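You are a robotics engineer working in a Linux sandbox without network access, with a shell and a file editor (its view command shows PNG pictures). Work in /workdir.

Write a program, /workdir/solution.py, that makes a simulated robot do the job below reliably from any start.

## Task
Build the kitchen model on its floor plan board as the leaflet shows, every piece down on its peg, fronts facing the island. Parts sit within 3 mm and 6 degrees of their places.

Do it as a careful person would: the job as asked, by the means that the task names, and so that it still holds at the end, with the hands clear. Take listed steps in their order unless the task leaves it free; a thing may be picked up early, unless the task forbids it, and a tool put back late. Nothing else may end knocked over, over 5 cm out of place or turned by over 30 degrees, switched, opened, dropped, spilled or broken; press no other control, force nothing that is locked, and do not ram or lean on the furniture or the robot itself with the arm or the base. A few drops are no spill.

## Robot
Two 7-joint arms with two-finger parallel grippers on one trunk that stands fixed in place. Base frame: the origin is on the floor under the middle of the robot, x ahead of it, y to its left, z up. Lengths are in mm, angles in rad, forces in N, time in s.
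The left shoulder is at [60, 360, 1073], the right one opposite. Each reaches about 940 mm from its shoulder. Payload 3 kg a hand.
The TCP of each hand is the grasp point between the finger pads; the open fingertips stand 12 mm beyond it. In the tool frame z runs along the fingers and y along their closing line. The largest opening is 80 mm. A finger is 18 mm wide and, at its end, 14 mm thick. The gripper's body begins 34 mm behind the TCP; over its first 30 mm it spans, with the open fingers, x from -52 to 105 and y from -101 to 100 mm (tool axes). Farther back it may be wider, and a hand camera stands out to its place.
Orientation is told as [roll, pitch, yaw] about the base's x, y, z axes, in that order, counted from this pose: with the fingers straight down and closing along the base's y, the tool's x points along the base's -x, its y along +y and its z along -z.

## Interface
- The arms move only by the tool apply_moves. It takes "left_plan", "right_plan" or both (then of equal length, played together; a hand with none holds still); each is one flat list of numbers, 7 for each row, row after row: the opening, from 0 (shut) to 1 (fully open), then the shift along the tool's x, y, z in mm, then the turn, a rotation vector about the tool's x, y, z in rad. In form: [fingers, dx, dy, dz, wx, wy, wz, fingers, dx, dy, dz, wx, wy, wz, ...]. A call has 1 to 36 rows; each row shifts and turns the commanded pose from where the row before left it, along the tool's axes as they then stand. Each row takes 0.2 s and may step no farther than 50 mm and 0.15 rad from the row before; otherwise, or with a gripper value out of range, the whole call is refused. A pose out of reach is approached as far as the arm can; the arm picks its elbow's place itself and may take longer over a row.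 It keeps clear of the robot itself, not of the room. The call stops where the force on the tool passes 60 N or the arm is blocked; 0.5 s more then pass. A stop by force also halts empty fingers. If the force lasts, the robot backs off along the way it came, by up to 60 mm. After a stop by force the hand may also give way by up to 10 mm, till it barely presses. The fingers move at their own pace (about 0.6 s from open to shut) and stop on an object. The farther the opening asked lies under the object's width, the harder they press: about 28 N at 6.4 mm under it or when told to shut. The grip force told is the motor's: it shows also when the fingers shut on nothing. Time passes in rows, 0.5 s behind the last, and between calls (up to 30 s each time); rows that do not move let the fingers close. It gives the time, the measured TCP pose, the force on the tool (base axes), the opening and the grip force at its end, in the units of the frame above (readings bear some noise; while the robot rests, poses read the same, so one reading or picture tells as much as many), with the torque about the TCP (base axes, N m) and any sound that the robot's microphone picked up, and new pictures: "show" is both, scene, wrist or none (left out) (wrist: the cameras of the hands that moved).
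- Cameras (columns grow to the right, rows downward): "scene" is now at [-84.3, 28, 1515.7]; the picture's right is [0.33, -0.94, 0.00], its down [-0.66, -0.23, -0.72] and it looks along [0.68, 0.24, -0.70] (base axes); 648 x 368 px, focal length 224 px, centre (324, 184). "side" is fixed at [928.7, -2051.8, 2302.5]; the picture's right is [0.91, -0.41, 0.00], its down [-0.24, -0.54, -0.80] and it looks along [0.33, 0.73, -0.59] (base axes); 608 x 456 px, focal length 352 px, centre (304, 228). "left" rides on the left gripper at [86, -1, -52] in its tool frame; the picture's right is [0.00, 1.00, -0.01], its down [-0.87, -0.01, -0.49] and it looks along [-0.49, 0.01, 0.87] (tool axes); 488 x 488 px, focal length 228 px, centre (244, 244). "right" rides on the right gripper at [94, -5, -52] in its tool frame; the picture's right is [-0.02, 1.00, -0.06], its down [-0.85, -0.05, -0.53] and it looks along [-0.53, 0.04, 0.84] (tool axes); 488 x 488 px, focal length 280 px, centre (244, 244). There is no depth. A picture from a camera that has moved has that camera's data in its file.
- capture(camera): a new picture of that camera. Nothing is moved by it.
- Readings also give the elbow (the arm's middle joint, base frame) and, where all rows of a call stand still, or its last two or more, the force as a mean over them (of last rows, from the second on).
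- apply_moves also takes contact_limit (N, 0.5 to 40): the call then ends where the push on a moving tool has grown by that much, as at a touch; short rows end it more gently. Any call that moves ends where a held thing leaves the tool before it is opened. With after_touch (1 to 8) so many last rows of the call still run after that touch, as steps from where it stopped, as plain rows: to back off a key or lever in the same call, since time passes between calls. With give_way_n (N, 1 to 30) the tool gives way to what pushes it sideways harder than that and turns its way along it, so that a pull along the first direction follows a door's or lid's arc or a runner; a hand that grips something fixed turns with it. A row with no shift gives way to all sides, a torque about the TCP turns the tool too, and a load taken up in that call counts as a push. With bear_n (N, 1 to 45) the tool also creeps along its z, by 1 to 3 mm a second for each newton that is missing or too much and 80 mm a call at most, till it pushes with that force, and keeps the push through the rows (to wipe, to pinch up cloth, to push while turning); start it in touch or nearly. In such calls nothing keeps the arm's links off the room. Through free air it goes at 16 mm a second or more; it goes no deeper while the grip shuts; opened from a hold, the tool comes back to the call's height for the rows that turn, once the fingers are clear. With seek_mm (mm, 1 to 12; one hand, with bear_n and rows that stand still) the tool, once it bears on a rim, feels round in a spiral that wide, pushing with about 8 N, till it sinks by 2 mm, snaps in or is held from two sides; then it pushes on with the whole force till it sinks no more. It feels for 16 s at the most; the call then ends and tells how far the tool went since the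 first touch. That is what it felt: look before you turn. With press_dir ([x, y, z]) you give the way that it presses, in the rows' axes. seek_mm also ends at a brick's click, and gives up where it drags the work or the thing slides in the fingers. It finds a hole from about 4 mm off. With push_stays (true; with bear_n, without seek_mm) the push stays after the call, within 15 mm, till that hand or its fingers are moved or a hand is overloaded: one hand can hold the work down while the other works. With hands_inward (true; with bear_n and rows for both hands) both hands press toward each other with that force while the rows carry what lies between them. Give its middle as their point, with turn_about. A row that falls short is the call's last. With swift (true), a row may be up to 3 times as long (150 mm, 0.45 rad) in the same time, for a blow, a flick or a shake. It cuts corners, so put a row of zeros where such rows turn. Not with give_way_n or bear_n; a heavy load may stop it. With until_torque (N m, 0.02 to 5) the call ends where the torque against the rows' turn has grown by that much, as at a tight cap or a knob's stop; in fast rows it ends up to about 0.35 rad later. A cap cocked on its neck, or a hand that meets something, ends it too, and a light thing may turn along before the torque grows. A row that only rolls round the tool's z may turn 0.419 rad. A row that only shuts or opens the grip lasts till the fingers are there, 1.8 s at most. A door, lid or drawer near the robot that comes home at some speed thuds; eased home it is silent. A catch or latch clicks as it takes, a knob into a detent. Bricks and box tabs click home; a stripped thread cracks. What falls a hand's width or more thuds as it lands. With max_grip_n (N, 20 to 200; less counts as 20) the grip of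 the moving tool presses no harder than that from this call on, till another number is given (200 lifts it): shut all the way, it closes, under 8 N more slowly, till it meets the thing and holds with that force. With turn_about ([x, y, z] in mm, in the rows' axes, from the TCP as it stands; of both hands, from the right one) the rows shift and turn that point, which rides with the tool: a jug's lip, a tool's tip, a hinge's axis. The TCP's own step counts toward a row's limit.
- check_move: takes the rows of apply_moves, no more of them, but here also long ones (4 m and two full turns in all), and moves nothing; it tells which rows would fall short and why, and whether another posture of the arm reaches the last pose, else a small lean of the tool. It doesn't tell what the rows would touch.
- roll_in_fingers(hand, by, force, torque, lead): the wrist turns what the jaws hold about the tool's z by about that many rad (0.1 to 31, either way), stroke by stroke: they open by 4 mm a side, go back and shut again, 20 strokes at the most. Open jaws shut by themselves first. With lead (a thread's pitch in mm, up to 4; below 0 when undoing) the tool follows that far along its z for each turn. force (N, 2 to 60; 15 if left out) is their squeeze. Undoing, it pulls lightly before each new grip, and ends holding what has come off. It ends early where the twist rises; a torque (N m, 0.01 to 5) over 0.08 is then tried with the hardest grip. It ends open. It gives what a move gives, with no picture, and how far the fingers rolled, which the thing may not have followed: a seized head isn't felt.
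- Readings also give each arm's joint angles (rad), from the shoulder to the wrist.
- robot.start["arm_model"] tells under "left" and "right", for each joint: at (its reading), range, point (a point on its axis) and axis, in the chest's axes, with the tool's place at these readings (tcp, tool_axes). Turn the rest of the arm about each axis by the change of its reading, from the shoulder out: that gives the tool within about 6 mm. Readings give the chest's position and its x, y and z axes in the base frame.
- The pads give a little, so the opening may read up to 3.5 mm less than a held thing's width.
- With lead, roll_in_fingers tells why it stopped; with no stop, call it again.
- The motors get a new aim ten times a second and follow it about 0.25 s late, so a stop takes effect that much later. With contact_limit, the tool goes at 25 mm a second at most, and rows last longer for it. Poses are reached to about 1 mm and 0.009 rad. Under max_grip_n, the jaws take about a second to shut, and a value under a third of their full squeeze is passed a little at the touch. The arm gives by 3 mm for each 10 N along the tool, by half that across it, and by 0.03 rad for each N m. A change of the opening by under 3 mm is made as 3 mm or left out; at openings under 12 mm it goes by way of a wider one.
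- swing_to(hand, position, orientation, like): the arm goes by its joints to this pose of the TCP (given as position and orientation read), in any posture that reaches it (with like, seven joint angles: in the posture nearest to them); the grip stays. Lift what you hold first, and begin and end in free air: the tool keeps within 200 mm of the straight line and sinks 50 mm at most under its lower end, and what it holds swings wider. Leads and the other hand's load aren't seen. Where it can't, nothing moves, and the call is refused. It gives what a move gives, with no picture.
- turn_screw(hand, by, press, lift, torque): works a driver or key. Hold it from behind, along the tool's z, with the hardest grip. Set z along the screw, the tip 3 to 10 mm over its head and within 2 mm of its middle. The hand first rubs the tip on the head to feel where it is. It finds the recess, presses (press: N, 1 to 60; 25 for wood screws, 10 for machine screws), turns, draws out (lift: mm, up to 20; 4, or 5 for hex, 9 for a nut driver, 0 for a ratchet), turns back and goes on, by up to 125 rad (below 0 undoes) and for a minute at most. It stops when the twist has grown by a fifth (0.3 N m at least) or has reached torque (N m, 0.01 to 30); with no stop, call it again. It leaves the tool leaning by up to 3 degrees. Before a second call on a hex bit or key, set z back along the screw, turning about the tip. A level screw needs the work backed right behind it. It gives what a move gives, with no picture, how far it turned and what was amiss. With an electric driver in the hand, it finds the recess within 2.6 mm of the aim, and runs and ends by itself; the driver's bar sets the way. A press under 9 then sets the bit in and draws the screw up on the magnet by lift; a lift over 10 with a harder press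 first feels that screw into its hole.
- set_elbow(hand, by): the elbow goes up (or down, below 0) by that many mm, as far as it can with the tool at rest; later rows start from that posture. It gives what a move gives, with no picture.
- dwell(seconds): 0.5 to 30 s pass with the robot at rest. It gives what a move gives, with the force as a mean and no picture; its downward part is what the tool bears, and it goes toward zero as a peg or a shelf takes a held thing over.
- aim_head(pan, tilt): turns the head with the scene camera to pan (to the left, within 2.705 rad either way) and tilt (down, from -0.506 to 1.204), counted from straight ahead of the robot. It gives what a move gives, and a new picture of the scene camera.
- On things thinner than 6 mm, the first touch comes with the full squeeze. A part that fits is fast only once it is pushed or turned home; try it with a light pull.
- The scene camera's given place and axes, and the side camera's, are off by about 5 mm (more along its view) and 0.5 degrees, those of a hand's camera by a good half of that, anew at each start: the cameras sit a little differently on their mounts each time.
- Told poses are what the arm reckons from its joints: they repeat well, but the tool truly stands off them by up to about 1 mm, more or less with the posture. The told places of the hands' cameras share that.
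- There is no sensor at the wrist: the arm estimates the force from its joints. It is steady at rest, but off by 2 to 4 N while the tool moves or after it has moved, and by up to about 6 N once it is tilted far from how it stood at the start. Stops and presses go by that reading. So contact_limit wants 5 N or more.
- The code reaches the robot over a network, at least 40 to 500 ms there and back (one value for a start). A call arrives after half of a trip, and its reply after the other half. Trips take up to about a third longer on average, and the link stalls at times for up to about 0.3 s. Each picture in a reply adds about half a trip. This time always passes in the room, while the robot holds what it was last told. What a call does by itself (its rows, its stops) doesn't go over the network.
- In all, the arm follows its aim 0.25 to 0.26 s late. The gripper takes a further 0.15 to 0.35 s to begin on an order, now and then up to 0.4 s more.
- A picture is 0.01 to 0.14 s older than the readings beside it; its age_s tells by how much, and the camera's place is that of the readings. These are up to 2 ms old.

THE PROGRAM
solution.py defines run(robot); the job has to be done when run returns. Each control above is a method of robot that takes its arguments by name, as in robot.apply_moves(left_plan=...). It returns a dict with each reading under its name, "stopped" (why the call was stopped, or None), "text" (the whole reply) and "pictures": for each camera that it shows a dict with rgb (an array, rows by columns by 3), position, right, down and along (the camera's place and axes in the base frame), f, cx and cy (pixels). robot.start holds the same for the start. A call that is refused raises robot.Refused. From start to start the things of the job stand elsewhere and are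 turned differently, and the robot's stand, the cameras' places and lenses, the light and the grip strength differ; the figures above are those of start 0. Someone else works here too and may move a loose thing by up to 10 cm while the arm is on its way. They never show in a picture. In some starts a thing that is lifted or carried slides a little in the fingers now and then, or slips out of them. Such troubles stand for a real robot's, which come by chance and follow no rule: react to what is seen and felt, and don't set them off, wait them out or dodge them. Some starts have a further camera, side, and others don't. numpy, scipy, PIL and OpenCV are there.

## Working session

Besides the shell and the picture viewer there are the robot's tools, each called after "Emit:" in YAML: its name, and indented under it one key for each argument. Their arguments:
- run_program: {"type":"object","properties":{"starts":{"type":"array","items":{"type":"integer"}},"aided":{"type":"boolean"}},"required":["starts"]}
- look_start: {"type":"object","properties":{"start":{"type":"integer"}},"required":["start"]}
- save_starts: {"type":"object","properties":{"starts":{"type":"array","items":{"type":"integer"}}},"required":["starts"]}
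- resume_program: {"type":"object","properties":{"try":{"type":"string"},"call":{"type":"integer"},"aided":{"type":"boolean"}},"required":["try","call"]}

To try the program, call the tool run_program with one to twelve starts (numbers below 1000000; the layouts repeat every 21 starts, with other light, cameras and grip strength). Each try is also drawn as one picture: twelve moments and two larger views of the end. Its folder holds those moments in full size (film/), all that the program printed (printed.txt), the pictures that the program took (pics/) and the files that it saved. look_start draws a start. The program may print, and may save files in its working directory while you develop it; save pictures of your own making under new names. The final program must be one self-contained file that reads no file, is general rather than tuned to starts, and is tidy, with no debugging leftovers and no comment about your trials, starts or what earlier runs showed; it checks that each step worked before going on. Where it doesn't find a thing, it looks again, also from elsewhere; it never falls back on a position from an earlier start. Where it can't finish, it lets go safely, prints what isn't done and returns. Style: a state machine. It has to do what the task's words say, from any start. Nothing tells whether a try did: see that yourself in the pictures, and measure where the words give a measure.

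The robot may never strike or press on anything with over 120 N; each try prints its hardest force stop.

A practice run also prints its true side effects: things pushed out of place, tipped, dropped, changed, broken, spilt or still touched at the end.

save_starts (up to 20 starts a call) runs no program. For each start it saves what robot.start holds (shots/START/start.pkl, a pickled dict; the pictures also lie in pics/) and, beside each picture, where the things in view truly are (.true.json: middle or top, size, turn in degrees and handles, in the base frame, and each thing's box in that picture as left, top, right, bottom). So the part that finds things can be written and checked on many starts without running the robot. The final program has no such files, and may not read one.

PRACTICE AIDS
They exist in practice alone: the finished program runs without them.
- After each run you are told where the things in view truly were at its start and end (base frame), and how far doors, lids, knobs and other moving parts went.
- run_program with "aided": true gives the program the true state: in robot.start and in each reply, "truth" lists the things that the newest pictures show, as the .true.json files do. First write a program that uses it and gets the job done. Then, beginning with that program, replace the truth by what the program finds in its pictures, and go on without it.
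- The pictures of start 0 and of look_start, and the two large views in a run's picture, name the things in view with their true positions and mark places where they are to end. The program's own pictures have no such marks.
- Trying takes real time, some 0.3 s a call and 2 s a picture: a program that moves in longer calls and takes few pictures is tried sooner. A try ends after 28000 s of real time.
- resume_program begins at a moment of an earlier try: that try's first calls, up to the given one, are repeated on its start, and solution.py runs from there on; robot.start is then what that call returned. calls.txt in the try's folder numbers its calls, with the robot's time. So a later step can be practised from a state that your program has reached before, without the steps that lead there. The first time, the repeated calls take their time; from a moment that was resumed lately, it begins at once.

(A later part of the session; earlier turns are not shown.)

Emit:
run_program:
  starts: [51,52,53,54,57,58]
  aided: true

```text
start 51: the program ran to its end; ended at 1755 s after 1122 calls; force stops 0; side effects: km drawers on the floor; picture: runs/022_start51/film.png
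truly, at the start (base frame, mm): floor plan board middle [508.0, 50.0, 759.0], turned -84.0 degrees; corner block middle [340.0, 115.0, 768.0], turned 18.0 degrees; narrow cabinet block middle [358.0, 388.0, 768.0], turned 16.0 degrees; drawer block middle [325.0, -159.0, 768.0], turned 105.0 degrees; dishwasher block middle [561.0, -147.0, 768.0], turned 114.0 degrees; sink block middle [500.0, -153.0, 768.0], turned 20.0 degrees; wide cabinet block middle [571.0, -257.0, 768.0], turned 55.0 degrees; microwave block middle [331.0, 189.0, 802.0], turned 10.0 degrees; fridge block middle [651.0, 439.0, 802.0], turned 20.0 degrees; oven block middle [342.0, 467.0, 802.0], turned -170.0 degrees; pantry block middle [451.0, 403.0, 802.0], turned 168.0 degrees; cupboard wall block middle [513.0, 306.0, 802.0], turned -12.0 degrees; island block middle [353.0, -281.0, 767.0], turned -63.0 degrees; model island slab middle [448.0, -248.0, 752.0], turned -2.0 degrees; hob block middle [554.0, -372.0, 748.0], turned -145.0 degrees; model bowl piece middle [662.0, 50.0, 752.0], turned -156.0 degrees
truly, at the end (base frame, mm): floor plan board middle [508.0, 50.0, 759.0], turned -84.0 degrees; corner block middle [569.0, 172.0, 781.0], turned -84.0 degrees; narrow cabinet block middle [573.0, 133.0, 781.0], turned -84.0 degrees; drawer block middle [405.0, -211.0, 18.0], turned 52.0 degrees; dishwasher block middle [561.0, -147.0, 768.0], turned 114.0 degrees; sink block middle [500.0, -153.0, 768.0], turned 20.0 degrees; wide cabinet block middle [571.0, -257.0, 768.0], turned 55.0 degrees; microwave block middle [716.0, 220.0, 802.0], turned 0.0 degrees; fridge block middle [651.0, 439.0, 802.0], turned 20.0 degrees; oven block middle [437.0, -344.0, 802.0], turned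 -119.0 degrees; pantry block middle [345.0, 9.0, 802.0], turned -120.0 degrees; cupboard wall block middle [496.0, 278.0, 756.0], turned -20.0 degrees; island block middle [353.0, -281.0, 767.0], turned -63.0 degrees; model island slab middle [448.0, -248.0, 752.0], turned -2.0 degrees; hob block middle [554.0, -372.0, 748.0], turned -145.0 degrees; model bowl piece middle [662.0, 50.0, 752.0], turned -156.0 degrees
search: the left arm was stopped (stopped in row 36 (left hand): the arm was blocked; the commanded pose is now the measured one)
carry: the right arm was stopped (INJECTED: the held thing left the tool)
carry: the left arm was stopped (INJECTED: the held thing left the tool)
choose: the drawers isn't to be seen
choose: the drawers isn't to be seen
search: it found no way there; nothing moved
Not on their pegs: drawers, dishwasher, sink, wide cabinet, wall, microwave, fridge, oven, pantry, island, slab, bowl, hob, left stool, right stool

start 52: the program ran to its end; ended at 1755 s after 1084 calls; force stops 0; side effects: km island was dropped, not set down; picture: runs/022_start52/film.png
truly, at the start (base frame, mm): floor plan board middle [583.0, 103.0, 759.0], turned -84.0 degrees; corner block middle [519.0, 461.0, 767.0], turned 105.0 degrees; narrow cabinet block middle [417.0, 90.0, 767.0], turned -109.0 degrees; drawer block middle [424.0, 453.0, 767.0], turned -144.0 degrees; dishwasher block middle [461.0, -177.0, 767.0], turned 179.0 degrees; sink block middle [425.0, -254.0, 767.0], turned -99.0 degrees; wide cabinet block middle [428.0, -30.0, 767.0], turned 100.0 degrees; microwave block middle [746.0, 260.0, 796.0], turned 95.0 degrees; fridge block middle [761.0, 353.0, 796.0], turned 85.0 degrees; oven block middle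 [518.0, 318.0, 796.0], turned 72.0 degrees; pantry block middle [395.0, 215.0, 796.0], turned 69.0 degrees; cupboard wall block middle [399.0, 529.0, 796.0], turned 147.0 degrees; island block middle [565.0, -233.0, 766.0], turned 35.0 degrees; model island slab middle [396.0, -167.0, 753.0], turned 87.0 degrees; hob block middle [533.0, -85.0, 750.0], turned 154.0 degrees; model bowl piece middle [381.0, 14.0, 753.0], turned 118.0 degrees
truly, at the end (base frame, mm): floor plan board middle [584.0, 102.0, 759.0], turned -84.0 degrees; corner block middle [638.0, 207.0, 778.0], turned 95.0 degrees; narrow cabinet block middle [641.0, 174.0, 778.0], turned -84.0 degrees; drawer block middle [644.0, 143.0, 778.0], turned -85.0 degrees; dishwasher block middle [609.0, 205.0, 778.0], turned 6.0 degrees; sink block middle [574.0, 202.0, 778.0], turned 5.0 degrees; wide cabinet block middle [528.0, 197.0, 778.0], turned 6.0 degrees; microwave block middle [647.0, 116.0, 807.0], turned -85.0 degrees; fridge block middle [651.0, 77.0, 807.0], turned -84.0 degrees; oven block middle [655.0, 36.0, 807.0], turned -84.0 degrees; pantry block middle [658.0, 6.0, 807.0], turned -84.0 degrees; cupboard wall block middle [657.0, 178.0, 807.0], turned -84.0 degrees; island block middle [559.0, -88.0, 766.0], turned 114.0 degrees; model island slab middle [396.0, -167.0, 753.0], turned 87.0 degrees; hob block middle [515.0, -89.0, 750.0], turned 137.0 degrees; model bowl piece middle [381.0, 14.0, 753.0], turned 118.0 degrees
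carry: the left arm was stopped (INJECTED: the held thing left the tool)
grasp: the left arm was stopped (stopped in row 10 (left hand): the force on the tool changed by as much as was asked; the commanded pose now lies on the row's line, as far along as the tool got)
choose: the island isn't to be seen
choose: the island isn't to be seen
Not on their pegs: island, slab, bowl, hob, left stool, right stool

start 53: the program ran to its end; ended at 1146 s after 667 calls; force stops 0; side effects: km pantry was dropped, not set down; picture: runs/022_start53/film.png
truly, at the start (base frame, mm): floor plan board middle [511.0, 112.0, 756.0], turned -87.0 degrees; corner block middle [322.0, -218.0, 765.0], turned -36.0 degrees; narrow cabinet block middle [331.0, 214.0, 765.0], turned -93.0 degrees; drawer block middle [496.0, 370.0, 765.0], turned -81.0 degrees; dishwasher block middle [555.0, 546.0, 765.0], turned -94.0 degrees; sink block middle [627.0, -170.0, 765.0], turned -72.0 degrees; wide cabinet block middle [349.0, -155.0, 765.0], turned -15.0 degrees; microwave block middle [347.0, 4.0, 798.0], turned 128.0 degrees; fridge block middle [695.0, 510.0, 798.0], turned -70.0 degrees; oven block middle [487.0, 453.0, 798.0], turned -140.0 degrees; pantry block middle [423.0, 291.0, 798.0], turned 21.0 degrees; cupboard wall block middle [734.0, 311.0, 798.0], turned -149.0 degrees; island block middle [482.0, -106.0, 764.0], turned 131.0 degrees; model island slab middle [750.0, 190.0, 749.0], turned 175.0 degrees; hob block middle [488.0, -216.0, 745.0], turned -22.0 degrees; model stool piece middle [370.0, 90.0, 761.0], turned 27.0 degrees
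truly, at the end (base frame, mm): floor plan board middle [511.0, 112.0, 756.0], turned -87.0 degrees; corner block middle [577.0, 230.0, 778.0], turned 94.0 degrees; narrow cabinet block middle [580.0, 191.0, 778.0], turned -87.0 degrees; drawer block middle [581.0, 156.0, 778.0], turned -87.0 degrees; dishwasher block middle [545.0, 229.0, 778.0], turned 3.0 degrees; sink block middle [505.0, 227.0, 778.0], turned 3.0 degrees; wide cabinet block middle [452.0, 224.0, 778.0], turned 3.0 degrees; microwave block middle [584.0, 125.0, 811.0], turned -87.0 degrees; fridge block middle [586.0, 80.0, 811.0], turned -87.0 degrees; oven block middle [589.0, 33.0, 811.0], turned -87.0 degrees; pantry block middle [531.0, 301.0, 754.0], turned -171.0 degrees; cupboard wall block middle [598.0, 196.0, 811.0], turned -87.0 degrees; island block middle [482.0, -106.0, 764.0], turned 131.0 degrees; model island slab middle [750.0, 190.0, 749.0], turned 175.0 degrees; hob block middle [488.0, -216.0, 745.0], turned -22.0 degrees; model bowl piece middle [391.0, -112.0, 749.0], turned -22.0 degrees
grasp: the left arm was stopped (stopped in row 6 (left hand): the held thing left the tool; the commanded pose is now the measured one)
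carry: the right arm was stopped (INJECTED: the held thing left the tool)
choose: no hand can get the pantry to its peg
choose: no hand can get the pantry to its peg
choose: no hand can get the pantry to its peg
choose: no hand can get the pantry to its peg
choose: no hand can get the pantry to its peg
choose: no hand can get the pantry to its peg
choose: no hand can get the pantry to its peg
choose: no hand can get the pantry to its peg
choose: no hand can get the pantry to its peg
Not on their pegs: pantry, island, slab, bowl, hob, left stool, right stool

start 54: the program ran to its end; ended at 1774 s after 987 calls; force stops 2, the hardest at 77 N; side effects: km wall is still touched; km oven was dropped, not set down; picture: runs/022_start54/film.png
truly, at the start (base frame, mm): floor plan board middle [488.0, 100.0, 755.0], turned -82.0 degrees; corner block middle [481.0, 315.0, 764.0], turned 148.0 degrees; narrow cabinet block middle [448.0, -328.0, 764.0], turned -87.0 degrees; drawer block middle [398.0, 392.0, 764.0], turned 32.0 degrees; dishwasher block middle [452.0, -248.0, 764.0], turned -21.0 degrees; sink block middle [283.0, 263.0, 764.0], turned 179.0 degrees; wide cabinet block middle [347.0, -40.0, 764.0], turned -81.0 degrees; microwave block middle [690.0, 296.0, 798.0], turned -141.0 degrees; fridge block middle [534.0, 430.0, 798.0], turned 1.0 degrees; oven block middle [288.0, 379.0, 798.0], turned -135.0 degrees; pantry block middle [364.0, 331.0, 798.0], turned 34.0 degrees; cupboard wall block middle [657.0, 194.0, 798.0], turned -30.0 degrees; island block middle [295.0, 94.0, 763.0], turned -134.0 degrees; model island slab middle [526.0, -175.0, 748.0], turned 115.0 degrees; hob block middle [507.0, -284.0, 744.0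], turned -82.0 degrees; model stool piece middle [602.0, -161.0, 760.0], turned 170.0 degrees
truly, at the end (base frame, mm): floor plan board middle [488.0, 100.0, 755.0], turned -82.0 degrees; corner block middle [544.0, 225.0, 777.0], turned -81.0 degrees; narrow cabinet block middle [549.0, 186.0, 777.0], turned -81.0 degrees; drawer block middle [447.0, 423.0, 764.0], turned 25.0 degrees; dishwasher block middle [434.0, 0.0, 777.0], turned -59.0 degrees; sink block middle [283.0, 263.0, 764.0], turned 179.0 degrees; wide cabinet block middle [347.0, -40.0, 764.0], turned -81.0 degrees; microwave block middle [690.0, 296.0, 798.0], turned -141.0 degrees; fridge block middle [534.0, 430.0, 798.0], turned 1.0 degrees; oven block middle [346.0, 313.0, 756.0], turned -164.0 degrees; pantry block middle [259.0, 347.0, 753.0], turned 162.0 degrees; cupboard wall block middle [450.0, 332.0, 798.0], turned 158.0 degrees; island block middle [295.0, 94.0, 763.0], turned -134.0 degrees; model island slab middle [526.0, -175.0, 748.0], turned 115.0 degrees; hob block middle [507.0, -284.0, 744.0], turned -82.0 degrees; model bowl piece middle [379.0, -185.0, 748.0], turned 123.0 degrees
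carry: the right arm was stopped (INJECTED: the held thing left the tool)
carry: the left arm was stopped (stopped in row 24 (left hand): the held thing left the tool; the commanded pose is now the measured one)
carry: the left arm was stopped (INJECTED: the held thing left the tool)
carry: the right arm was stopped (INJECTED: the held thing left the tool)
grasp: the left arm was stopped (stopped in row 3 (left hand): the force on the tool passed its limit at 77 N (the readings are from after the stop); the commanded pose is now the measured one)
grasp: the left arm was stopped (stopped in row 2 (left hand): the force on the tool changed by as much as was asked; the commanded pose now lies on the row's line, as far along as the tool got)
grasp: the left arm was stopped (stopped in row 7 (left hand): the force on the tool passed its limit at 60 N (the readings are from after the stop); the commanded pose is now the measured one)
grasp: the left arm was stopped (it fell short)
recover: the left arm was stopped (it fell short)
grasp: the left arm was stopped (stopped in row 2 (left hand): the force on the tool changed by as much as was asked; the commanded pose now lies on the row's line, as far along as the tool got)
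grasp: the left arm was stopped (stopped in row 2 (left hand): the force on the tool changed by as much as was asked; the commanded pose now lies on the row's line, as far along as the tool got)
search: the left arm was stopped (it fell short)
grasp: the left arm was stopped (stopped in row 2 (left hand): the force on the tool changed by as much as was asked; the commanded pose now lies on the row's line, as far along as the tool got)
Not on their pegs: drawers, dishwasher, sink, wide cabinet, wall, microwave, fridge, oven, pantry, island, slab, bowl, hob, left stool, right stool
finish: the left arm was stopped (stopped in row 1 (left hand): the arm was blocked (forearm on something outside); the commanded pose is now the measured one)

start 57: the program ran to its end; ended at 2662 s after 1631 calls; force stops 0; side effects: none; picture: runs/022_start57/film.png
truly, at the start (base frame, mm): floor plan board middle [468.0, 248.0, 752.0], turned -95.0 degrees; corner block middle [326.0, -208.0, 762.0], turned -68.0 degrees; narrow cabinet block middle [258.0, 323.0, 762.0], turned 124.0 degrees; drawer block middle [583.0, -127.0, 762.0], turned -82.0 degrees; dishwasher block middle [294.0, 65.0, 762.0], turned -173.0 degrees; sink block middle [308.0, -64.0, 762.0], turned 17.0 degrees; wide cabinet block middle [243.0, 447.0, 762.0], turned -69.0 degrees; microwave block middle [699.0, 417.0, 795.0], turned 73.0 degrees; fridge block middle [661.0, 303.0, 795.0], turned -8.0 degrees; oven block middle [460.0, 468.0, 795.0], turned -161.0 degrees; pantry block middle [379.0, 544.0, 795.0], turned -18.0 degrees; cupboard wall block middle [625.0, 415.0, 795.0], turned 128.0 degrees; island block middle [409.0, -102.0, 760.0], turned 11.0 degrees;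 model island slab middle [562.0, 27.0, 746.0], turned 36.0 degrees; hob block middle [297.0, 137.0, 742.0], turned 169.0 degrees; model bowl piece middle [535.0, -166.0, 745.0], turned 2.0 degrees
truly, at the end (base frame, mm): floor plan board middle [468.0, 248.0, 752.0], turned -95.0 degrees; corner block middle [552.0, 354.0, 775.0], turned 85.0 degrees; narrow cabinet block middle [548.0, 316.0, 775.0], turned -95.0 degrees; drawer block middle [544.0, 280.0, 775.0], turned -95.0 degrees; dishwasher block middle [519.0, 359.0, 775.0], turned -5.0 degrees; sink block middle [479.0, 363.0, 775.0], turned -5.0 degrees; wide cabinet block middle [426.0, 367.0, 775.0], turned -5.0 degrees; microwave block middle [542.0, 250.0, 808.0], turned -95.0 degrees; fridge block middle [538.0, 205.0, 808.0], turned -95.0 degrees; oven block middle [533.0, 157.0, 808.0], turned -95.0 degrees; pantry block middle [530.0, 124.0, 808.0], turned -96.0 degrees; cupboard wall block middle [566.0, 317.0, 808.0], turned -95.0 degrees; island block middle [451.0, 237.0, 773.0], turned 85.0 degrees; model island slab middle [446.0, 237.0, 797.0], turned -95.0 degrees; hob block middle [463.0, 237.0, 810.0], turned -96.0 degrees; model bowl piece middle [433.0, 238.0, 809.0], turned 93.0 degrees
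carry: the left arm was stopped (INJECTED: the held thing left the tool)
grasp: the fingers haven't got the island squarely
grasp: the fingers haven't got the island squarely
grasp: the fingers haven't got the island squarely
grasp: the fingers haven't got the island squarely
grasp: the fingers haven't got the island squarely
grasp: the fingers haven't got the island squarely
carry: the left arm was stopped (INJECTED: the held thing left the tool)
grasp: the right arm was stopped (stopped in row 4 (right hand): the force on the tool changed by as much as was asked; the commanded pose now lies on the row's line, as far along as the tool got)
carry: the left arm was stopped (INJECTED: the held thing left the tool)
grasp: the left arm was stopped (stopped in row 3 (left hand): the force on the tool changed by as much as was asked; the commanded pose now lies on the row's line, as far along as the tool got)
grasp: the right arm was stopped (stopped in row 3 (right hand): the force on the tool changed by as much as was asked; the commanded pose now lies on the row's line, as far along as the tool got)
grasp: the left arm was stopped (stopped in row 4 (left hand): the force on the tool changed by as much as was asked; the commanded pose now lies on the row's line, as far along as the tool got)
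grasp: the right arm was stopped (stopped in row 3 (right hand): the force on the tool changed by as much as was asked; the commanded pose now lies on the row's line, as far along as the tool got)
grasp: the right arm was stopped (stopped in row 3 (right hand): the force on the tool changed by as much as was asked; the commanded pose now lies on the row's line, as far along as the tool got)
grasp: the right arm was stopped (stopped in row 3 (right hand): the force on the tool changed by as much as was asked; the commanded pose now lies on the row's line, as far along as the tool got)
grasp: the left arm was stopped (stopped in row 3 (left hand): the force on the tool changed by as much as was asked; the commanded pose now lies on the row's line, as far along as the tool got)
grasp: the left arm was stopped (stopped in row 3 (left hand): the force on the tool changed by as much as was asked; the commanded pose now lies on the row's line, as far along as the tool got)
carry: the right arm was stopped (INJECTED: the held thing left the tool)
seat: the hob doesn't go down on its peg
Not on their pegs: hob, left stool, right stool

start 58: the program ran to its end; ended at 3226 s after 1726 calls; force stops 0; side effects: km stool1 was dropped, not set down; picture: runs/022_start58/film.png
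truly, at the start (base frame, mm): floor plan board middle [656.0, 121.0, 759.0], turned -88.0 degrees; corner block middle [689.0, 437.0, 767.0], turned -61.0 degrees; narrow cabinet block middle [533.0, 506.0, 767.0], turned -86.0 degrees; drawer block middle [566.0, 423.0, 767.0], turned -54.0 degrees; dishwasher block middle [777.0, -172.0, 767.0], turned 123.0 degrees; sink block middle [624.0, 532.0, 767.0], turned -130.0 degrees; wide cabinet block middle [502.0, -247.0, 767.0], turned 45.0 degrees; microwave block middle [888.0, 331.0, 796.0], turned 116.0 degrees; fridge block middle [502.0, 439.0, 796.0], turned -73.0 degrees; oven block middle [512.0, 226.0, 796.0], turned 148.0 degrees; pantry block middle [557.0, 319.0, 796.0], turned -172.0 degrees; cupboard wall block middle [506.0, 353.0, 796.0], turned 61.0 degrees; island block middle [508.0, -60.0, 766.0], turned 166.0 degrees; model island slab middle [702.0, -68.0, 753.0], turned -31.0 degrees; hob block middle [711.0, -243.0, 750.0], turned -12.0 degrees; model bowl piece middle [658.0, -239.0, 753.0], turned -72.0 degrees
truly, at the end (base frame, mm): floor plan board middle [656.0, 121.0, 759.0], turned -88.0 degrees; corner block middle [716.0, 222.0, 778.0], turned -88.0 degrees; narrow cabinet block middle [716.0, 188.0, 778.0], turned -88.0 degrees; drawer block middle [718.0, 157.0, 778.0], turned -88.0 degrees; dishwasher block middle [687.0, 222.0, 778.0], turned 2.0 degrees; sink block middle [653.0, 221.0, 778.0], turned 2.0 degrees; wide cabinet block middle [606.0, 219.0, 778.0], turned 2.0 degrees; microwave block middle [719.0, 131.0, 807.0], turned -88.0 degrees; fridge block middle [720.0, 92.0, 807.0], turned -88.0 degrees; oven block middle [721.0, 50.0, 807.0], turned -88.0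 degrees; pantry block middle [722.0, 21.0, 807.0], turned -88.0 degrees; cupboard wall block middle [732.0, 192.0, 807.0], turned -88.0 degrees; island block middle [501.0, -246.0, 766.0], turned -120.0 degrees; model island slab middle [702.0, -68.0, 753.0], turned -31.0 degrees; hob block middle [711.0, -243.0, 750.0], turned -12.0 degrees; model bowl piece middle [658.0, -239.0, 753.0], turned -72.0 degrees
carry: the left arm was stopped (INJECTED: the held thing left the tool)
carry: the left arm was stopped (INJECTED: the held thing left the tool)
grasp: the right arm was stopped (stopped in row 9 (right hand): the force on the tool changed by as much as was asked; the commanded pose now lies on the row's line, as far along as the tool got)
Not on their pegs: island, slab, bowl, hob, left stool, right stool
```

```bash
cd /workdir/dev && ls /workdir && ls /workdir/tries 2>/dev/null | tail -20; cat ev.sh seg.sh; wc -l src/*.py
```

```text
data
dev
pics
runs
shots
solution.py
start0
#!/bin/sh
# key events of a run: ev.sh RUN [maxlines]
grep "TROUBLE\|CRASH\|^move\|closed\|^slid\|TRUE moved\|^tried\|^doubt\|^released\|^found" ../runs/$1/log.txt | sed 's/(stopped in row.*hand): /(/; s/; the commanded.*//; s/\.0\b//g; s/  */ /g' | cut -c1-${3:-165} | head -${2:-40}
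#!/bin/sh
# seg.sh run t0 t1 : log between times
awk -v a=$2 -v b=$3 '/^==/{split($3,x,"=");t=x[2]+0} t>=a&&t<=b' /workdir/runs/$1/log.txt | grep -v -e '^swing' -e '^\[\] ' | sed 's/  */ /g; s/stopped in row.*changed by as much.*/TOUCH/; s/\[ /[/g; s/ \]/]/g' | cut -c1-${4:-170}
   196 src/00_head.py
    46 src/01_dev.py
   167 src/10_shapes.py
   136 src/15_model.py
   297 src/20_edges.py
   127 src/30_find.py
   303 src/35_hunt.py
   373 src/40_arm.py
   225 src/50_grips.py
   104 src/60_scene.py
   209 src/62_lookout.py
   464 src/65_plan.py
   439 src/70_job.py
  3086 total
```

```bash
cd /workdir/dev && python3 sm.py 022_start51 0 400 220 | head -80
```

```text
##### 022_start51
 L6 L6
72 SEARCH L23 unsure [oven, wide cabinet] missing [] !!#145 SEARCH was stopped ( 36 (left hand): the arm was blocked; 
234 SEARCH L24 found [] unsure [] missing []
321 #223 corner R (0.3,0.2:-0.2)
360 #248 narrow cabinet R>tbl !!#256 CARRY was stopped (INJECTED: the held thing left the tool)
```

```bash
cd /workdir/dev && sh seg.sh 022_start51 72 240 200 | head -90; cat src/40_arm.py
```

```text
== RECOVER t=233.9
== SEARCH t=233.9
 pic 151 left
 pic 154 left
 pic 157 left
 pic 160 left
 pic 163 left
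 pic 166 left
 pic 169 left
 pic 172 left
 pic 175 left
 pic 178 left
 pic 181 left
 pic 184 left
 pic 187 left
 pic 190 left
 pic 193 left
 pic 196 left
 pic 199 left
 pic 205 right
 pic 208 right
 pic 211 right
 pic 214 right
 pic 217 right
 pic 220 right
 pic 223 right
look 500 24 0.681
 review board 0.936 9471 [0.16 -0.28 0. 0. 0. -0.03]
found [] unsure [] missing []


# ---------------------------------------------------------------- arms

UPPER_ARM, FOREARM, WRIST_OFFSET, HAND_LENGTH = 326.6, 392.8, 88.0, 207.0
SPAN = (222.0, 714.0)           # shoulder to wrist, folded and stretched
TWIST = 2.72                    # usable turn of the last joint to either side of its middle
EASY_RANGE = np.array([2.2, 4, 2.0, 4, 4, 4, 4])    # keeps the shoulder from turning over
WHY = collections.Counter()  #DEV
FULL_GAP = 80.0
RISES = (0, 15, 30, 50, 70, 95, 120, 145, 220, 320)
LINK_RADIUS, LINK_MARGIN = 58.0, 14.0


class Trouble(Exception):
    """A step didn't go as planned."""


class NoWay(Trouble):
    """The arm can't get to a pose."""


@dataclasses.dataclass
class Journey:
    """Where a hand is to go, and what it has to keep clear of."""

    goal: np.ndarray
    body: Boxes                 # the hand and its load, in the tool frame
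    obstacles: Boxes
    beyond: tuple = ()          # poses that have to be open to the arm from the goal
    cushion: Boxes = Boxes()    # what the hand alone keeps clear of


class Arm:
    """One arm: its readings, its commanded pose, its reach and the room that it takes."""

    def __init__(self, robot, hand):
        self.robot, self.hand = robot, hand
        self.side = 1.0 if hand == "left" else -1.0
        self.model = {key: np.array(value) for key, value in robot.start["arm_model"][hand].items()}
        self.limits = np.clip(self.model["range"] + [0.02, -0.02], -EASY_RANGE[:, None], EASY_RANGE[:, None])
        self.chest = pose(robot.start["chest position"])
        self.shoulder = apply(self.chest, self.model["point"][0])
        self.read(robot.start)
        self.aim, self.opening = self.tool, min(self.gap, FULL_GAP)
        self.home = pose((300, self.side * 340, 1400), FINGERS_DOWN)
        self.other_arm = Boxes.spanning((0, 365, -215 * self.side, -480 * self.side, 1380, 1730),
                                        (-200, 135, -250 * self.side, -470 * self.side, 700, 1600))
        self.mount = np.zeros(6)
        self.first_shot = self.shoot()
        self.lens = inv(self.tool) @ self.first_shot.told

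    def read(self, reply):
        R = Rotation.from_euler("xyz", reply[self.hand + "_orientation"]).as_matrix() @ FINGERS_DOWN
        self.tool = pose(reply[self.hand + "_position"], R)
        self.gap = reply[self.hand + "_finger_gap"]
        self.force = np.array(reply[self.hand + "_wrist_force"])
        self.joints = np.array(reply[self.hand + "_joint angles"])
        self.reply = reply  #DEV
        self.stopped, self.text = reply["stopped"], reply["text"]

    def shoot(self):
        picture = self.robot.capture(camera=self.hand)["pictures"][self.hand]
        return Shot(picture, self.mount, self.tool, hand_screen(self.gap).at(self.tool))

    def preview(self, tool):
        """A shot with a stale picture, to tell what the camera would see from that tool pose."""
        shot = copy.copy(self.first_shot)
        shot.told, shot.blockers = tool @ self.lens, hand_screen(FULL_GAP).at(tool)
        return shot

    def follow(self, waypoints, pace=45.0, turn=0.14, opening=None, rest=1, **options):
        """Moves through the waypoints at that pace per row; tells whether the move ran without a stop."""
        if opening is not None:
            self.opening = float(np.clip(opening, 0, FULL_GAP))
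        steps, at = [], self.aim
        for target in waypoints:
            distance, angle = apart(at, target)
            count = int(np.ceil(max(distance / pace, angle / turn) - 1e-4))
            steps += [between(at, target, (i + 1) / count) for i in range(count)]
            at = target
        steps += [at] * max(rest, not steps)
        for first in range(0, len(steps), 36):
            rows, passed = [], [self.aim] + steps[first:first + 36]
            for step in steps[first:first + 36]:
                change = inv(self.aim) @ step
                rows += [self.opening / FULL_GAP, *change[:3, 3], *rotvec(change[:3, :3])]
                self.aim = step
            self.read(self.robot.apply_moves(**{self.hand + "_plan": [float(v) for v in rows]}, **options))
            distance, angle = apart(self.aim, self.tool)
            if self.stopped or distance > 16 or angle > 0.1:
                self.aim = nearest_on(passed, self.tool) if "row's line" in str(self.stopped) else self.tool
                return False
        return True

    def move(self, waypoints, pace=45.0, **options):
        if not self.follow(waypoints, pace, **options):
            raise Trouble(f"the {self.hand} arm was stopped ({self.stopped or 'it fell short'})")

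    def wipe(self, waypoints, force):
        """Builds up a downward press, then moves through the waypoints in the same call."""
        length = sum(apart(a, b)[0] for a, b in zip(waypoints, waypoints[1:]))
        waypoints = [between(self.aim, waypoints[0], share) for share in (0.6, 0.8)] + list(waypoints)
        self.follow(waypoints, max(length / (34 - len(waypoints)), 4), bear_n=force, press_dir=(-self.aim[2, :3]).tolist())
        self.aim = shifted(self.aim, (self.tool - self.aim)[2, 3] * UP)

    def correction(self, target):
        """The aim that would bring the tool from where it reads to the target."""
        return target @ inv(self.tool) @ self.aim

    def home_in(self, target, point, tolerance):
        """Corrects the aim until a point that rides with the tool stands above its place at the target."""
        for share in (1.0, 0.7, 0.5):
            if np.linalg.norm((apply(target, point) - apply(self.tool, point))[:2]) < tolerance:
                break
            self.move([between(self.aim, self.correction(target), share)], 6.0, rest=0)

    def wrist(self, tools):
        """Where the hand hangs from the wrist, and the way from there to the wrist's middle."""
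        along = tools[..., :3, 2]
        root = tools[..., :3, 3] - HAND_LENGTH * along
        back = self.shoulder - root
        return root, unit(back - along * np.sum(back * along, -1, keepdims=True))

    def span(self, tools):
        root, way = self.wrist(tools)
        return np.linalg.norm(root + WRIST_OFFSET * way - self.shoulder, axis=-1)

    def lean_and_heading(self, tools):
        """Splits orientations into a lean off the plumb line and a heading within the last joint's range."""
        along, across = tools[..., :3, 2], tools[..., :3, 0]
        level = -across[..., :2] - along[..., :2] * (across[..., 2:] / np.maximum(1 - along[..., 2:], 1e-6))
        middle = self.easy_heading(tools)
        heading = middle + wrap(np.arctan2(level[..., 1], level[..., 0]) - middle)
        return unit(np.cross(-UP, along)) * np.arccos(np.clip(-along[..., 2:], -1, 1)), heading

    def easy_heading(self, tools):
        out = tools[..., :3, 3] - HAND_LENGTH * tools[..., :3, 2] - self.shoulder
        return np.arctan2(out[..., 1], out[..., 0]) - self.side * np.pi / 4

    def twist(self, tools):
        return np.abs(self.lean_and_heading(tools)[1] - self.easy_heading(tools))

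    def reaches(self, tools, spare=0.0):
        span = self.span(tools)
        return (span > SPAN[0] + spare) & (span < SPAN[1] - spare) & (self.twist(tools) < TWIST)

    def within_reach(self, tool):
        """The pose, shifted level towards or away from the shoulder as far as the arm needs."""
        for _ in range(4):
            span = self.span(tool)
            excess = span - np.clip(span, SPAN[0] - 5, SPAN[1] - 1)
            if abs(excess) < 0.2:
                break
            tool = shifted(tool, -excess * unit((self.wrist(tool)[0] - self.shoulder) * [1, 1, 0]))
        return tool

    def chain(self, joints):
        """The tool pose at these joint angles, the Jacobian (m, rad), and each joint's axis and point."""
        R, shift, axes, points = np.eye(3), self.chest[:3, 3], np.zeros((7, 3)), np.zeros((7, 3))
        for i, turn in enumerate(joints - self.model["at"]):
            axes[i], points[i] = R @ self.model["axis"][i], R @ self.model["point"][i] + shift
            step = rot(axes[i] * turn)
            R, shift = step @ R, step @ (shift - points[i]) + points[i]
        tool = pose(R @ self.model["tcp"] + shift, R @ self.model["tool_axes"].T)
        return tool, np.vstack([np.cross(axes, tool[:3, 3] - points).T / 1000, axes.T]), axes, points

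    def solve(self, joints, target, nudge=0.0):
        """The nearest joint angles that put the tool at a pose close by, or None if a joint would leave its easy range."""
        low, high = np.minimum(self.limits[:, 0], joints - 0.01), np.maximum(self.limits[:, 1], joints + 0.01)
        joints = joints + nudge
        for _ in range(8):
            tool, slopes, _, _ = self.chain(joints)
            turn = cv2.Rodrigues(target[:3, :3] @ tool[:3, :3].T)[0].ravel()
            error = np.concatenate([(target[:3, 3] - tool[:3, 3]) / 1000, turn])
            if np.abs(error).max() < 4e-4:
                WHY.update(np.flatnonzero((joints < low) | (joints > high)) + 1)  #DEV
                return joints if np.all((low < joints) & (joints < high)) else None
            joints = joints + slopes.T @ np.linalg.solve(slopes @ slopes.T + 1e-5 * np.eye(6), error)
        return None

    def link_room(self, joints, obstacles):
        """How far the arm's links, taken as balls, stay from the obstacles."""
        _, _, axes, points = self.chain(joints)
        elbow, wrist = points[3], points[4]
        forearm = axes[4] * np.sign(axes[4] @ (elbow - wrist))
        balls = np.array([points[2], elbow + 45 * axes[3], elbow - 45 * axes[3], wrist + 320 * forearm,
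                          wrist + 220 * forearm, wrist + 110 * forearm - self.side * 60 * axes[5],
                          wrist - self.side * 72 * axes[5], wrist])
        return obstacles.distances(balls).min() - LINK_RADIUS

    def swivel(self, joints):
        """How far the elbow stands beside the upright plane through shoulder and wrist."""
        points = self.chain(joints)[3]
        return (points[3] - points[0]) @ unit(np.cross(UP, points[4] - points[0]))

    def postures(self, joints, obstacles):
        """This posture, then those that the elbow can swing to while the tool rests, the most upright first."""
        if abs(self.swivel(joints)) < 110:
            yield joints
        tool, found = self.chain(joints)[0], [joints]
        need = min(LINK_MARGIN, self.link_room(joints, obstacles) - 3)
        for sense in (-1, 1):
            q, way = joints, sense * np.linalg.svd(self.chain(joints)[1])[2][-1]
            for _ in range(10):
                idle = np.linalg.svd(self.chain(q)[1])[2][-1]
                way = idle * np.sign(idle @ way)
                q = self.solve(q, tool, 0.25 * way)
                if q is None or self.link_room(q, obstacles) < need or abs(q[2]) > max(1.5, abs(joints[2])):
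                    break
                found.append(q)
        yield from sorted(found, key=lambda q: abs(self.swivel(q)) + 40 * abs(q[2]) + 30 * abs(q[4])
                          - 1.5 * min(self.link_room(q, obstacles), 70))

    def track(self, joints, way, obstacles):
        """The postures in which the arm would follow the way, as far as it reaches and stays clear."""
        need, passed = min(LINK_MARGIN, self.link_room(joints, obstacles) - 1), []
        for tool in way:
            joints = self.solve(joints, tool)
            if joints is None or self.link_room(joints, obstacles) < need:
                break
            passed.append(joints)
        return passed

    def legs(self, joints, way, obstacles, beyond=()):
        """Splits a way into legs (posture to start in, poses, last posture) that keep the links clear, or None.

        The poses beyond its end have to be open to the arm without a further change of posture.
        """
        legs = []
        while len(legs) < 5:
            best = (joints, [])
            for posture in self.postures(joints, obstacles):
                passed = self.track(posture, [*way, *beyond], obstacles)
                if len(passed) == len(way) + len(beyond):
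                    return legs + [(posture, way, passed[-1])]
                best = max(best, (posture, passed), key=lambda option: len(option[1]))
            count = min(len(best[1]) - 1, len(way))
            if count < 1:
                break
            joints = best[1][count - 1]
            legs.append((best[0], way[:count], joints))
            way = way[count:]
        return None

    def take_posture(self, joints):
        """Swings the elbow in small steps, so that the tool stays where it is."""
        start = self.joints
        count = int(np.ceil(np.abs(joints - start).max() / 0.4 - 0.15))
        orientation = Rotation.from_matrix(self.aim[:3, :3] @ FINGERS_DOWN).as_euler("xyz")
        for i in range(count):
            like = start + (joints - start) * (i + 1) / count
            self.read(self.robot.swing_to(hand=self.hand, position=self.aim[:3, 3].tolist(),
                                          orientation=orientation.tolist(), like=like.tolist()))
            log("swing", self.hand, like, self.joints, apart(self.aim, self.tool), self.text.split("\n")[0])  #DEV

    def rehearse(self, joints, start, journey):
        """The posture in which a journey would end, or None if there is no clear way."""
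        obstacles, beyond = journey.obstacles + self.other_arm, journey.beyond
        way = self.route(start, journey.goal, journey.body, obstacles + journey.cushion)
        legs = way and self.legs(joints, way, obstacles, beyond)
        if not legs: log("  rehearsal fails", "legs" if way else "route", len(beyond))  #DEV
        return legs[-1][-1] if legs else None

    def travel(self, journey, pace=45.0, **options):
        """Makes a journey by a clear way. The other arm has to be at home."""
        obstacles, beyond = journey.obstacles + self.other_arm, journey.beyond
        ends = self.aim, journey.goal, journey.body, obstacles + journey.cushion
        way = self.route(*ends) or self.route(*ends, margin=5.0)
        for _ in range(8 if way else 0):
            legs = self.legs(self.joints, way, obstacles, beyond)
            if not legs:
                break
            self.take_posture(legs[0][0])
            clear = len(self.track(self.joints, [*way, *beyond], obstacles))
            through = clear == len(way) + len(beyond)
            leg = way if through else way[:max(clear - 1, 0)]
            if leg and not self.confirms(leg):
                break
            if leg:
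                self.move(leg, pace, **options)
            if through:
                return
            way = way[len(leg):]
        log("no way", way is None, self.aim[:3, 3], journey.goal[:3, 3], self.joints)  #DEV
        raise NoWay(f"the {self.hand} arm has no clear way")

    def confirms(self, waypoints):
        """Asks the robot whether it can follow the waypoints from where it stands."""
        keep = np.unique(np.linspace(0, len(waypoints) - 1, min(36, len(waypoints))).round().astype(int))
        rows, at = [], self.aim
        for i in keep:
            change = inv(at) @ waypoints[i]
            rows += [self.opening / FULL_GAP, *change[:3, 3], *rotvec(change[:3, :3])]
            at = waypoints[i]
        try:
            return "fall short" not in self.robot.check_move(**{self.hand + "_plan": [float(v) for v in rows]})["text"]
        except self.robot.Refused:
            return False

    def body(self, gap):
        """The hand with its camera and bracket, in the tool frame."""
        camera = Boxes.spanning((-14, 14, -14, 14, -27, 1)).at(self.lens)
        bracket = Boxes.spanning((30, self.lens[0, 3], -12, 12, -100, self.lens[2, 3] - 16))
        return hand_boxes(gap) + camera + bracket

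    def wrist_boxes(self, tools):
        root, way = self.wrist(tools)
        frames = tools.copy()
        frames[:, :3] = np.stack([way, np.cross(tools[:, :3, 2], way), tools[:, :3, 2], root], -1)
        return Boxes.spanning((30, 150, 56 * self.side, -120 * self.side, -70, 55)).at_each(frames)

    def sweep(self, start, goal, step=30.0):
        """Poses from start to goal that turn the hand the way round that its last joint allows."""
        (lean0, heading0), (lean1, heading1) = self.lean_and_heading(start), self.lean_and_heading(goal)
        travel = goal[:3, 3] - start[:3, 3]
        turn = np.hypot(heading1 - heading0, np.linalg.norm(lean1 - lean0))
        count = max(1, int(np.ceil(max(np.linalg.norm(travel) / step, turn / 0.125))))
        return [pose(start[:3, 3] + k * travel,
                     rot(lean0 + k * (lean1 - lean0)) @ rot_z(heading0 + k * (heading1 - heading0)) @ FINGERS_DOWN)
                for k in np.arange(1, count + 1) / count]

    def clearances(self, tools, body, obstacles, far=24.0):
        """How far the hand, with what it holds, and the wrist stay from the obstacles at each pose."""
        hand = body.at_each(tools).gaps(obstacles, far).reshape(len(tools), len(body) * len(obstacles))
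        return np.hstack([hand, self.wrist_boxes(tools).gaps(obstacles, far)]).min(1, initial=far)

    def detours(self, start, goal):
        """The corners of ways from start to goal: rising gently; up, level and down; then bent away from the sides."""
        low, high = sorted((start[2, 3], goal[2, 3]))
        for rise in RISES[:6]:
            if rise + 15 < goal[2, 3] - start[2, 3] < 170:
                yield [start, self.within_reach(shifted(start, rise * UP)), goal]
        lower = [low + rise for rise in (145, 70, 15) if low + rise < high - 40]
        asides = [(-80, -40 * self.side, 0), (30, -100 * self.side, 0), (-160, -80 * self.side, 0)]
        for height, aside in itertools.chain(
                itertools.product(lower + [high + rise for rise in RISES], [None]),
                itertools.product(lower + [high + rise for rise in (30, 80, 140, 220)], asides)):
            if height < max(high, self.home[2, 3]) + 1:
                corners = [shifted(end, (height - end[2, 3]) * UP) for end in (start, goal)]
                corners[1:1] = [shifted(corner, aside) for corner in corners if aside]
                yield [start] + [self.within_reach(corner) for corner in corners] + [goal]

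    def route(self, start, goal, body, obstacles, margin=14.0):
        """The simplest way from start to goal that keeps the body clear, or None."""
        ends = np.array([start, goal])
        rooms = self.clearances(ends, body, obstacles)
        for corners in self.detours(start, goal):
            way = [self.within_reach(tool) for a, b in zip(corners, corners[1:])
                   if max(apart(a, b)) > 0.01 for tool in self.sweep(a, b, 42.0)][:-1] + [goal]
            tools = np.array(way + [between(a, b, 0.5) for a, b in zip([start] + way, way)])
            away = np.linalg.norm(tools[:, None, :3, 3] - ends[:, :3, 3], axis=2)
            aside = (np.linalg.norm(tools[:, None, :2, 3] - ends[:, :2, 3], axis=2)
                     + 70 * np.linalg.norm(tools[:, None, :3, :3] - ends[:, :3, :3], axis=(2, 3)))
            need = np.minimum(rooms - 1.5, 0.7 * rooms) + 0.2 * np.maximum(aside - 4, 0)
            need = np.minimum(margin, np.maximum(need, np.where(away > 150, 2, -np.inf)).min(1))
            if np.all(self.clearances(tools, body, obstacles, margin) >= need):
                return way
        return None

    def viewpoints(self, chance, points, ways, near, obstacles, count=12000):
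        """Clear poses, drawn by chance, from which the camera faces one of the points from about its way."""
        pick = chance.integers(len(points), size=count)
        outward = unit(ways[pick] + chance.normal(0, 0.25, (count, 3)))
        eyes = points[pick] + outward * near * chance.uniform(0.7, 1.8, (count, 1))
        leans, headings = chance.normal(0, 0.35, (count, 3)) * [1, 1, 0], chance.uniform(-np.pi, np.pi, (count, 1)) * UP
        tools = np.tile(np.eye(4), (count, 1, 1))
        tools[:, :3, :3] = (Rotation.from_rotvec(leans) * Rotation.from_rotvec(headings)).as_matrix() @ FINGERS_DOWN
        tools[:, :3, 3] = eyes - tools[:, :3, :3] @ self.lens[:3, 3]
        facing = np.sum(tools[:, :3, :3] @ self.lens[:3, 2] * outward, 1) < -0.87
        ahead = (tools[:, 0, 3] > 280) & (tools[:, 1, 3] * self.side > -300)
        tools = tools[facing & ahead & (np.linalg.norm(leans, axis=1) < 0.7) & self.reaches(tools, 10)][:600]
        return tools[self.clearances(tools, self.body(FULL_GAP), obstacles + self.other_arm) > 18][:250]
```

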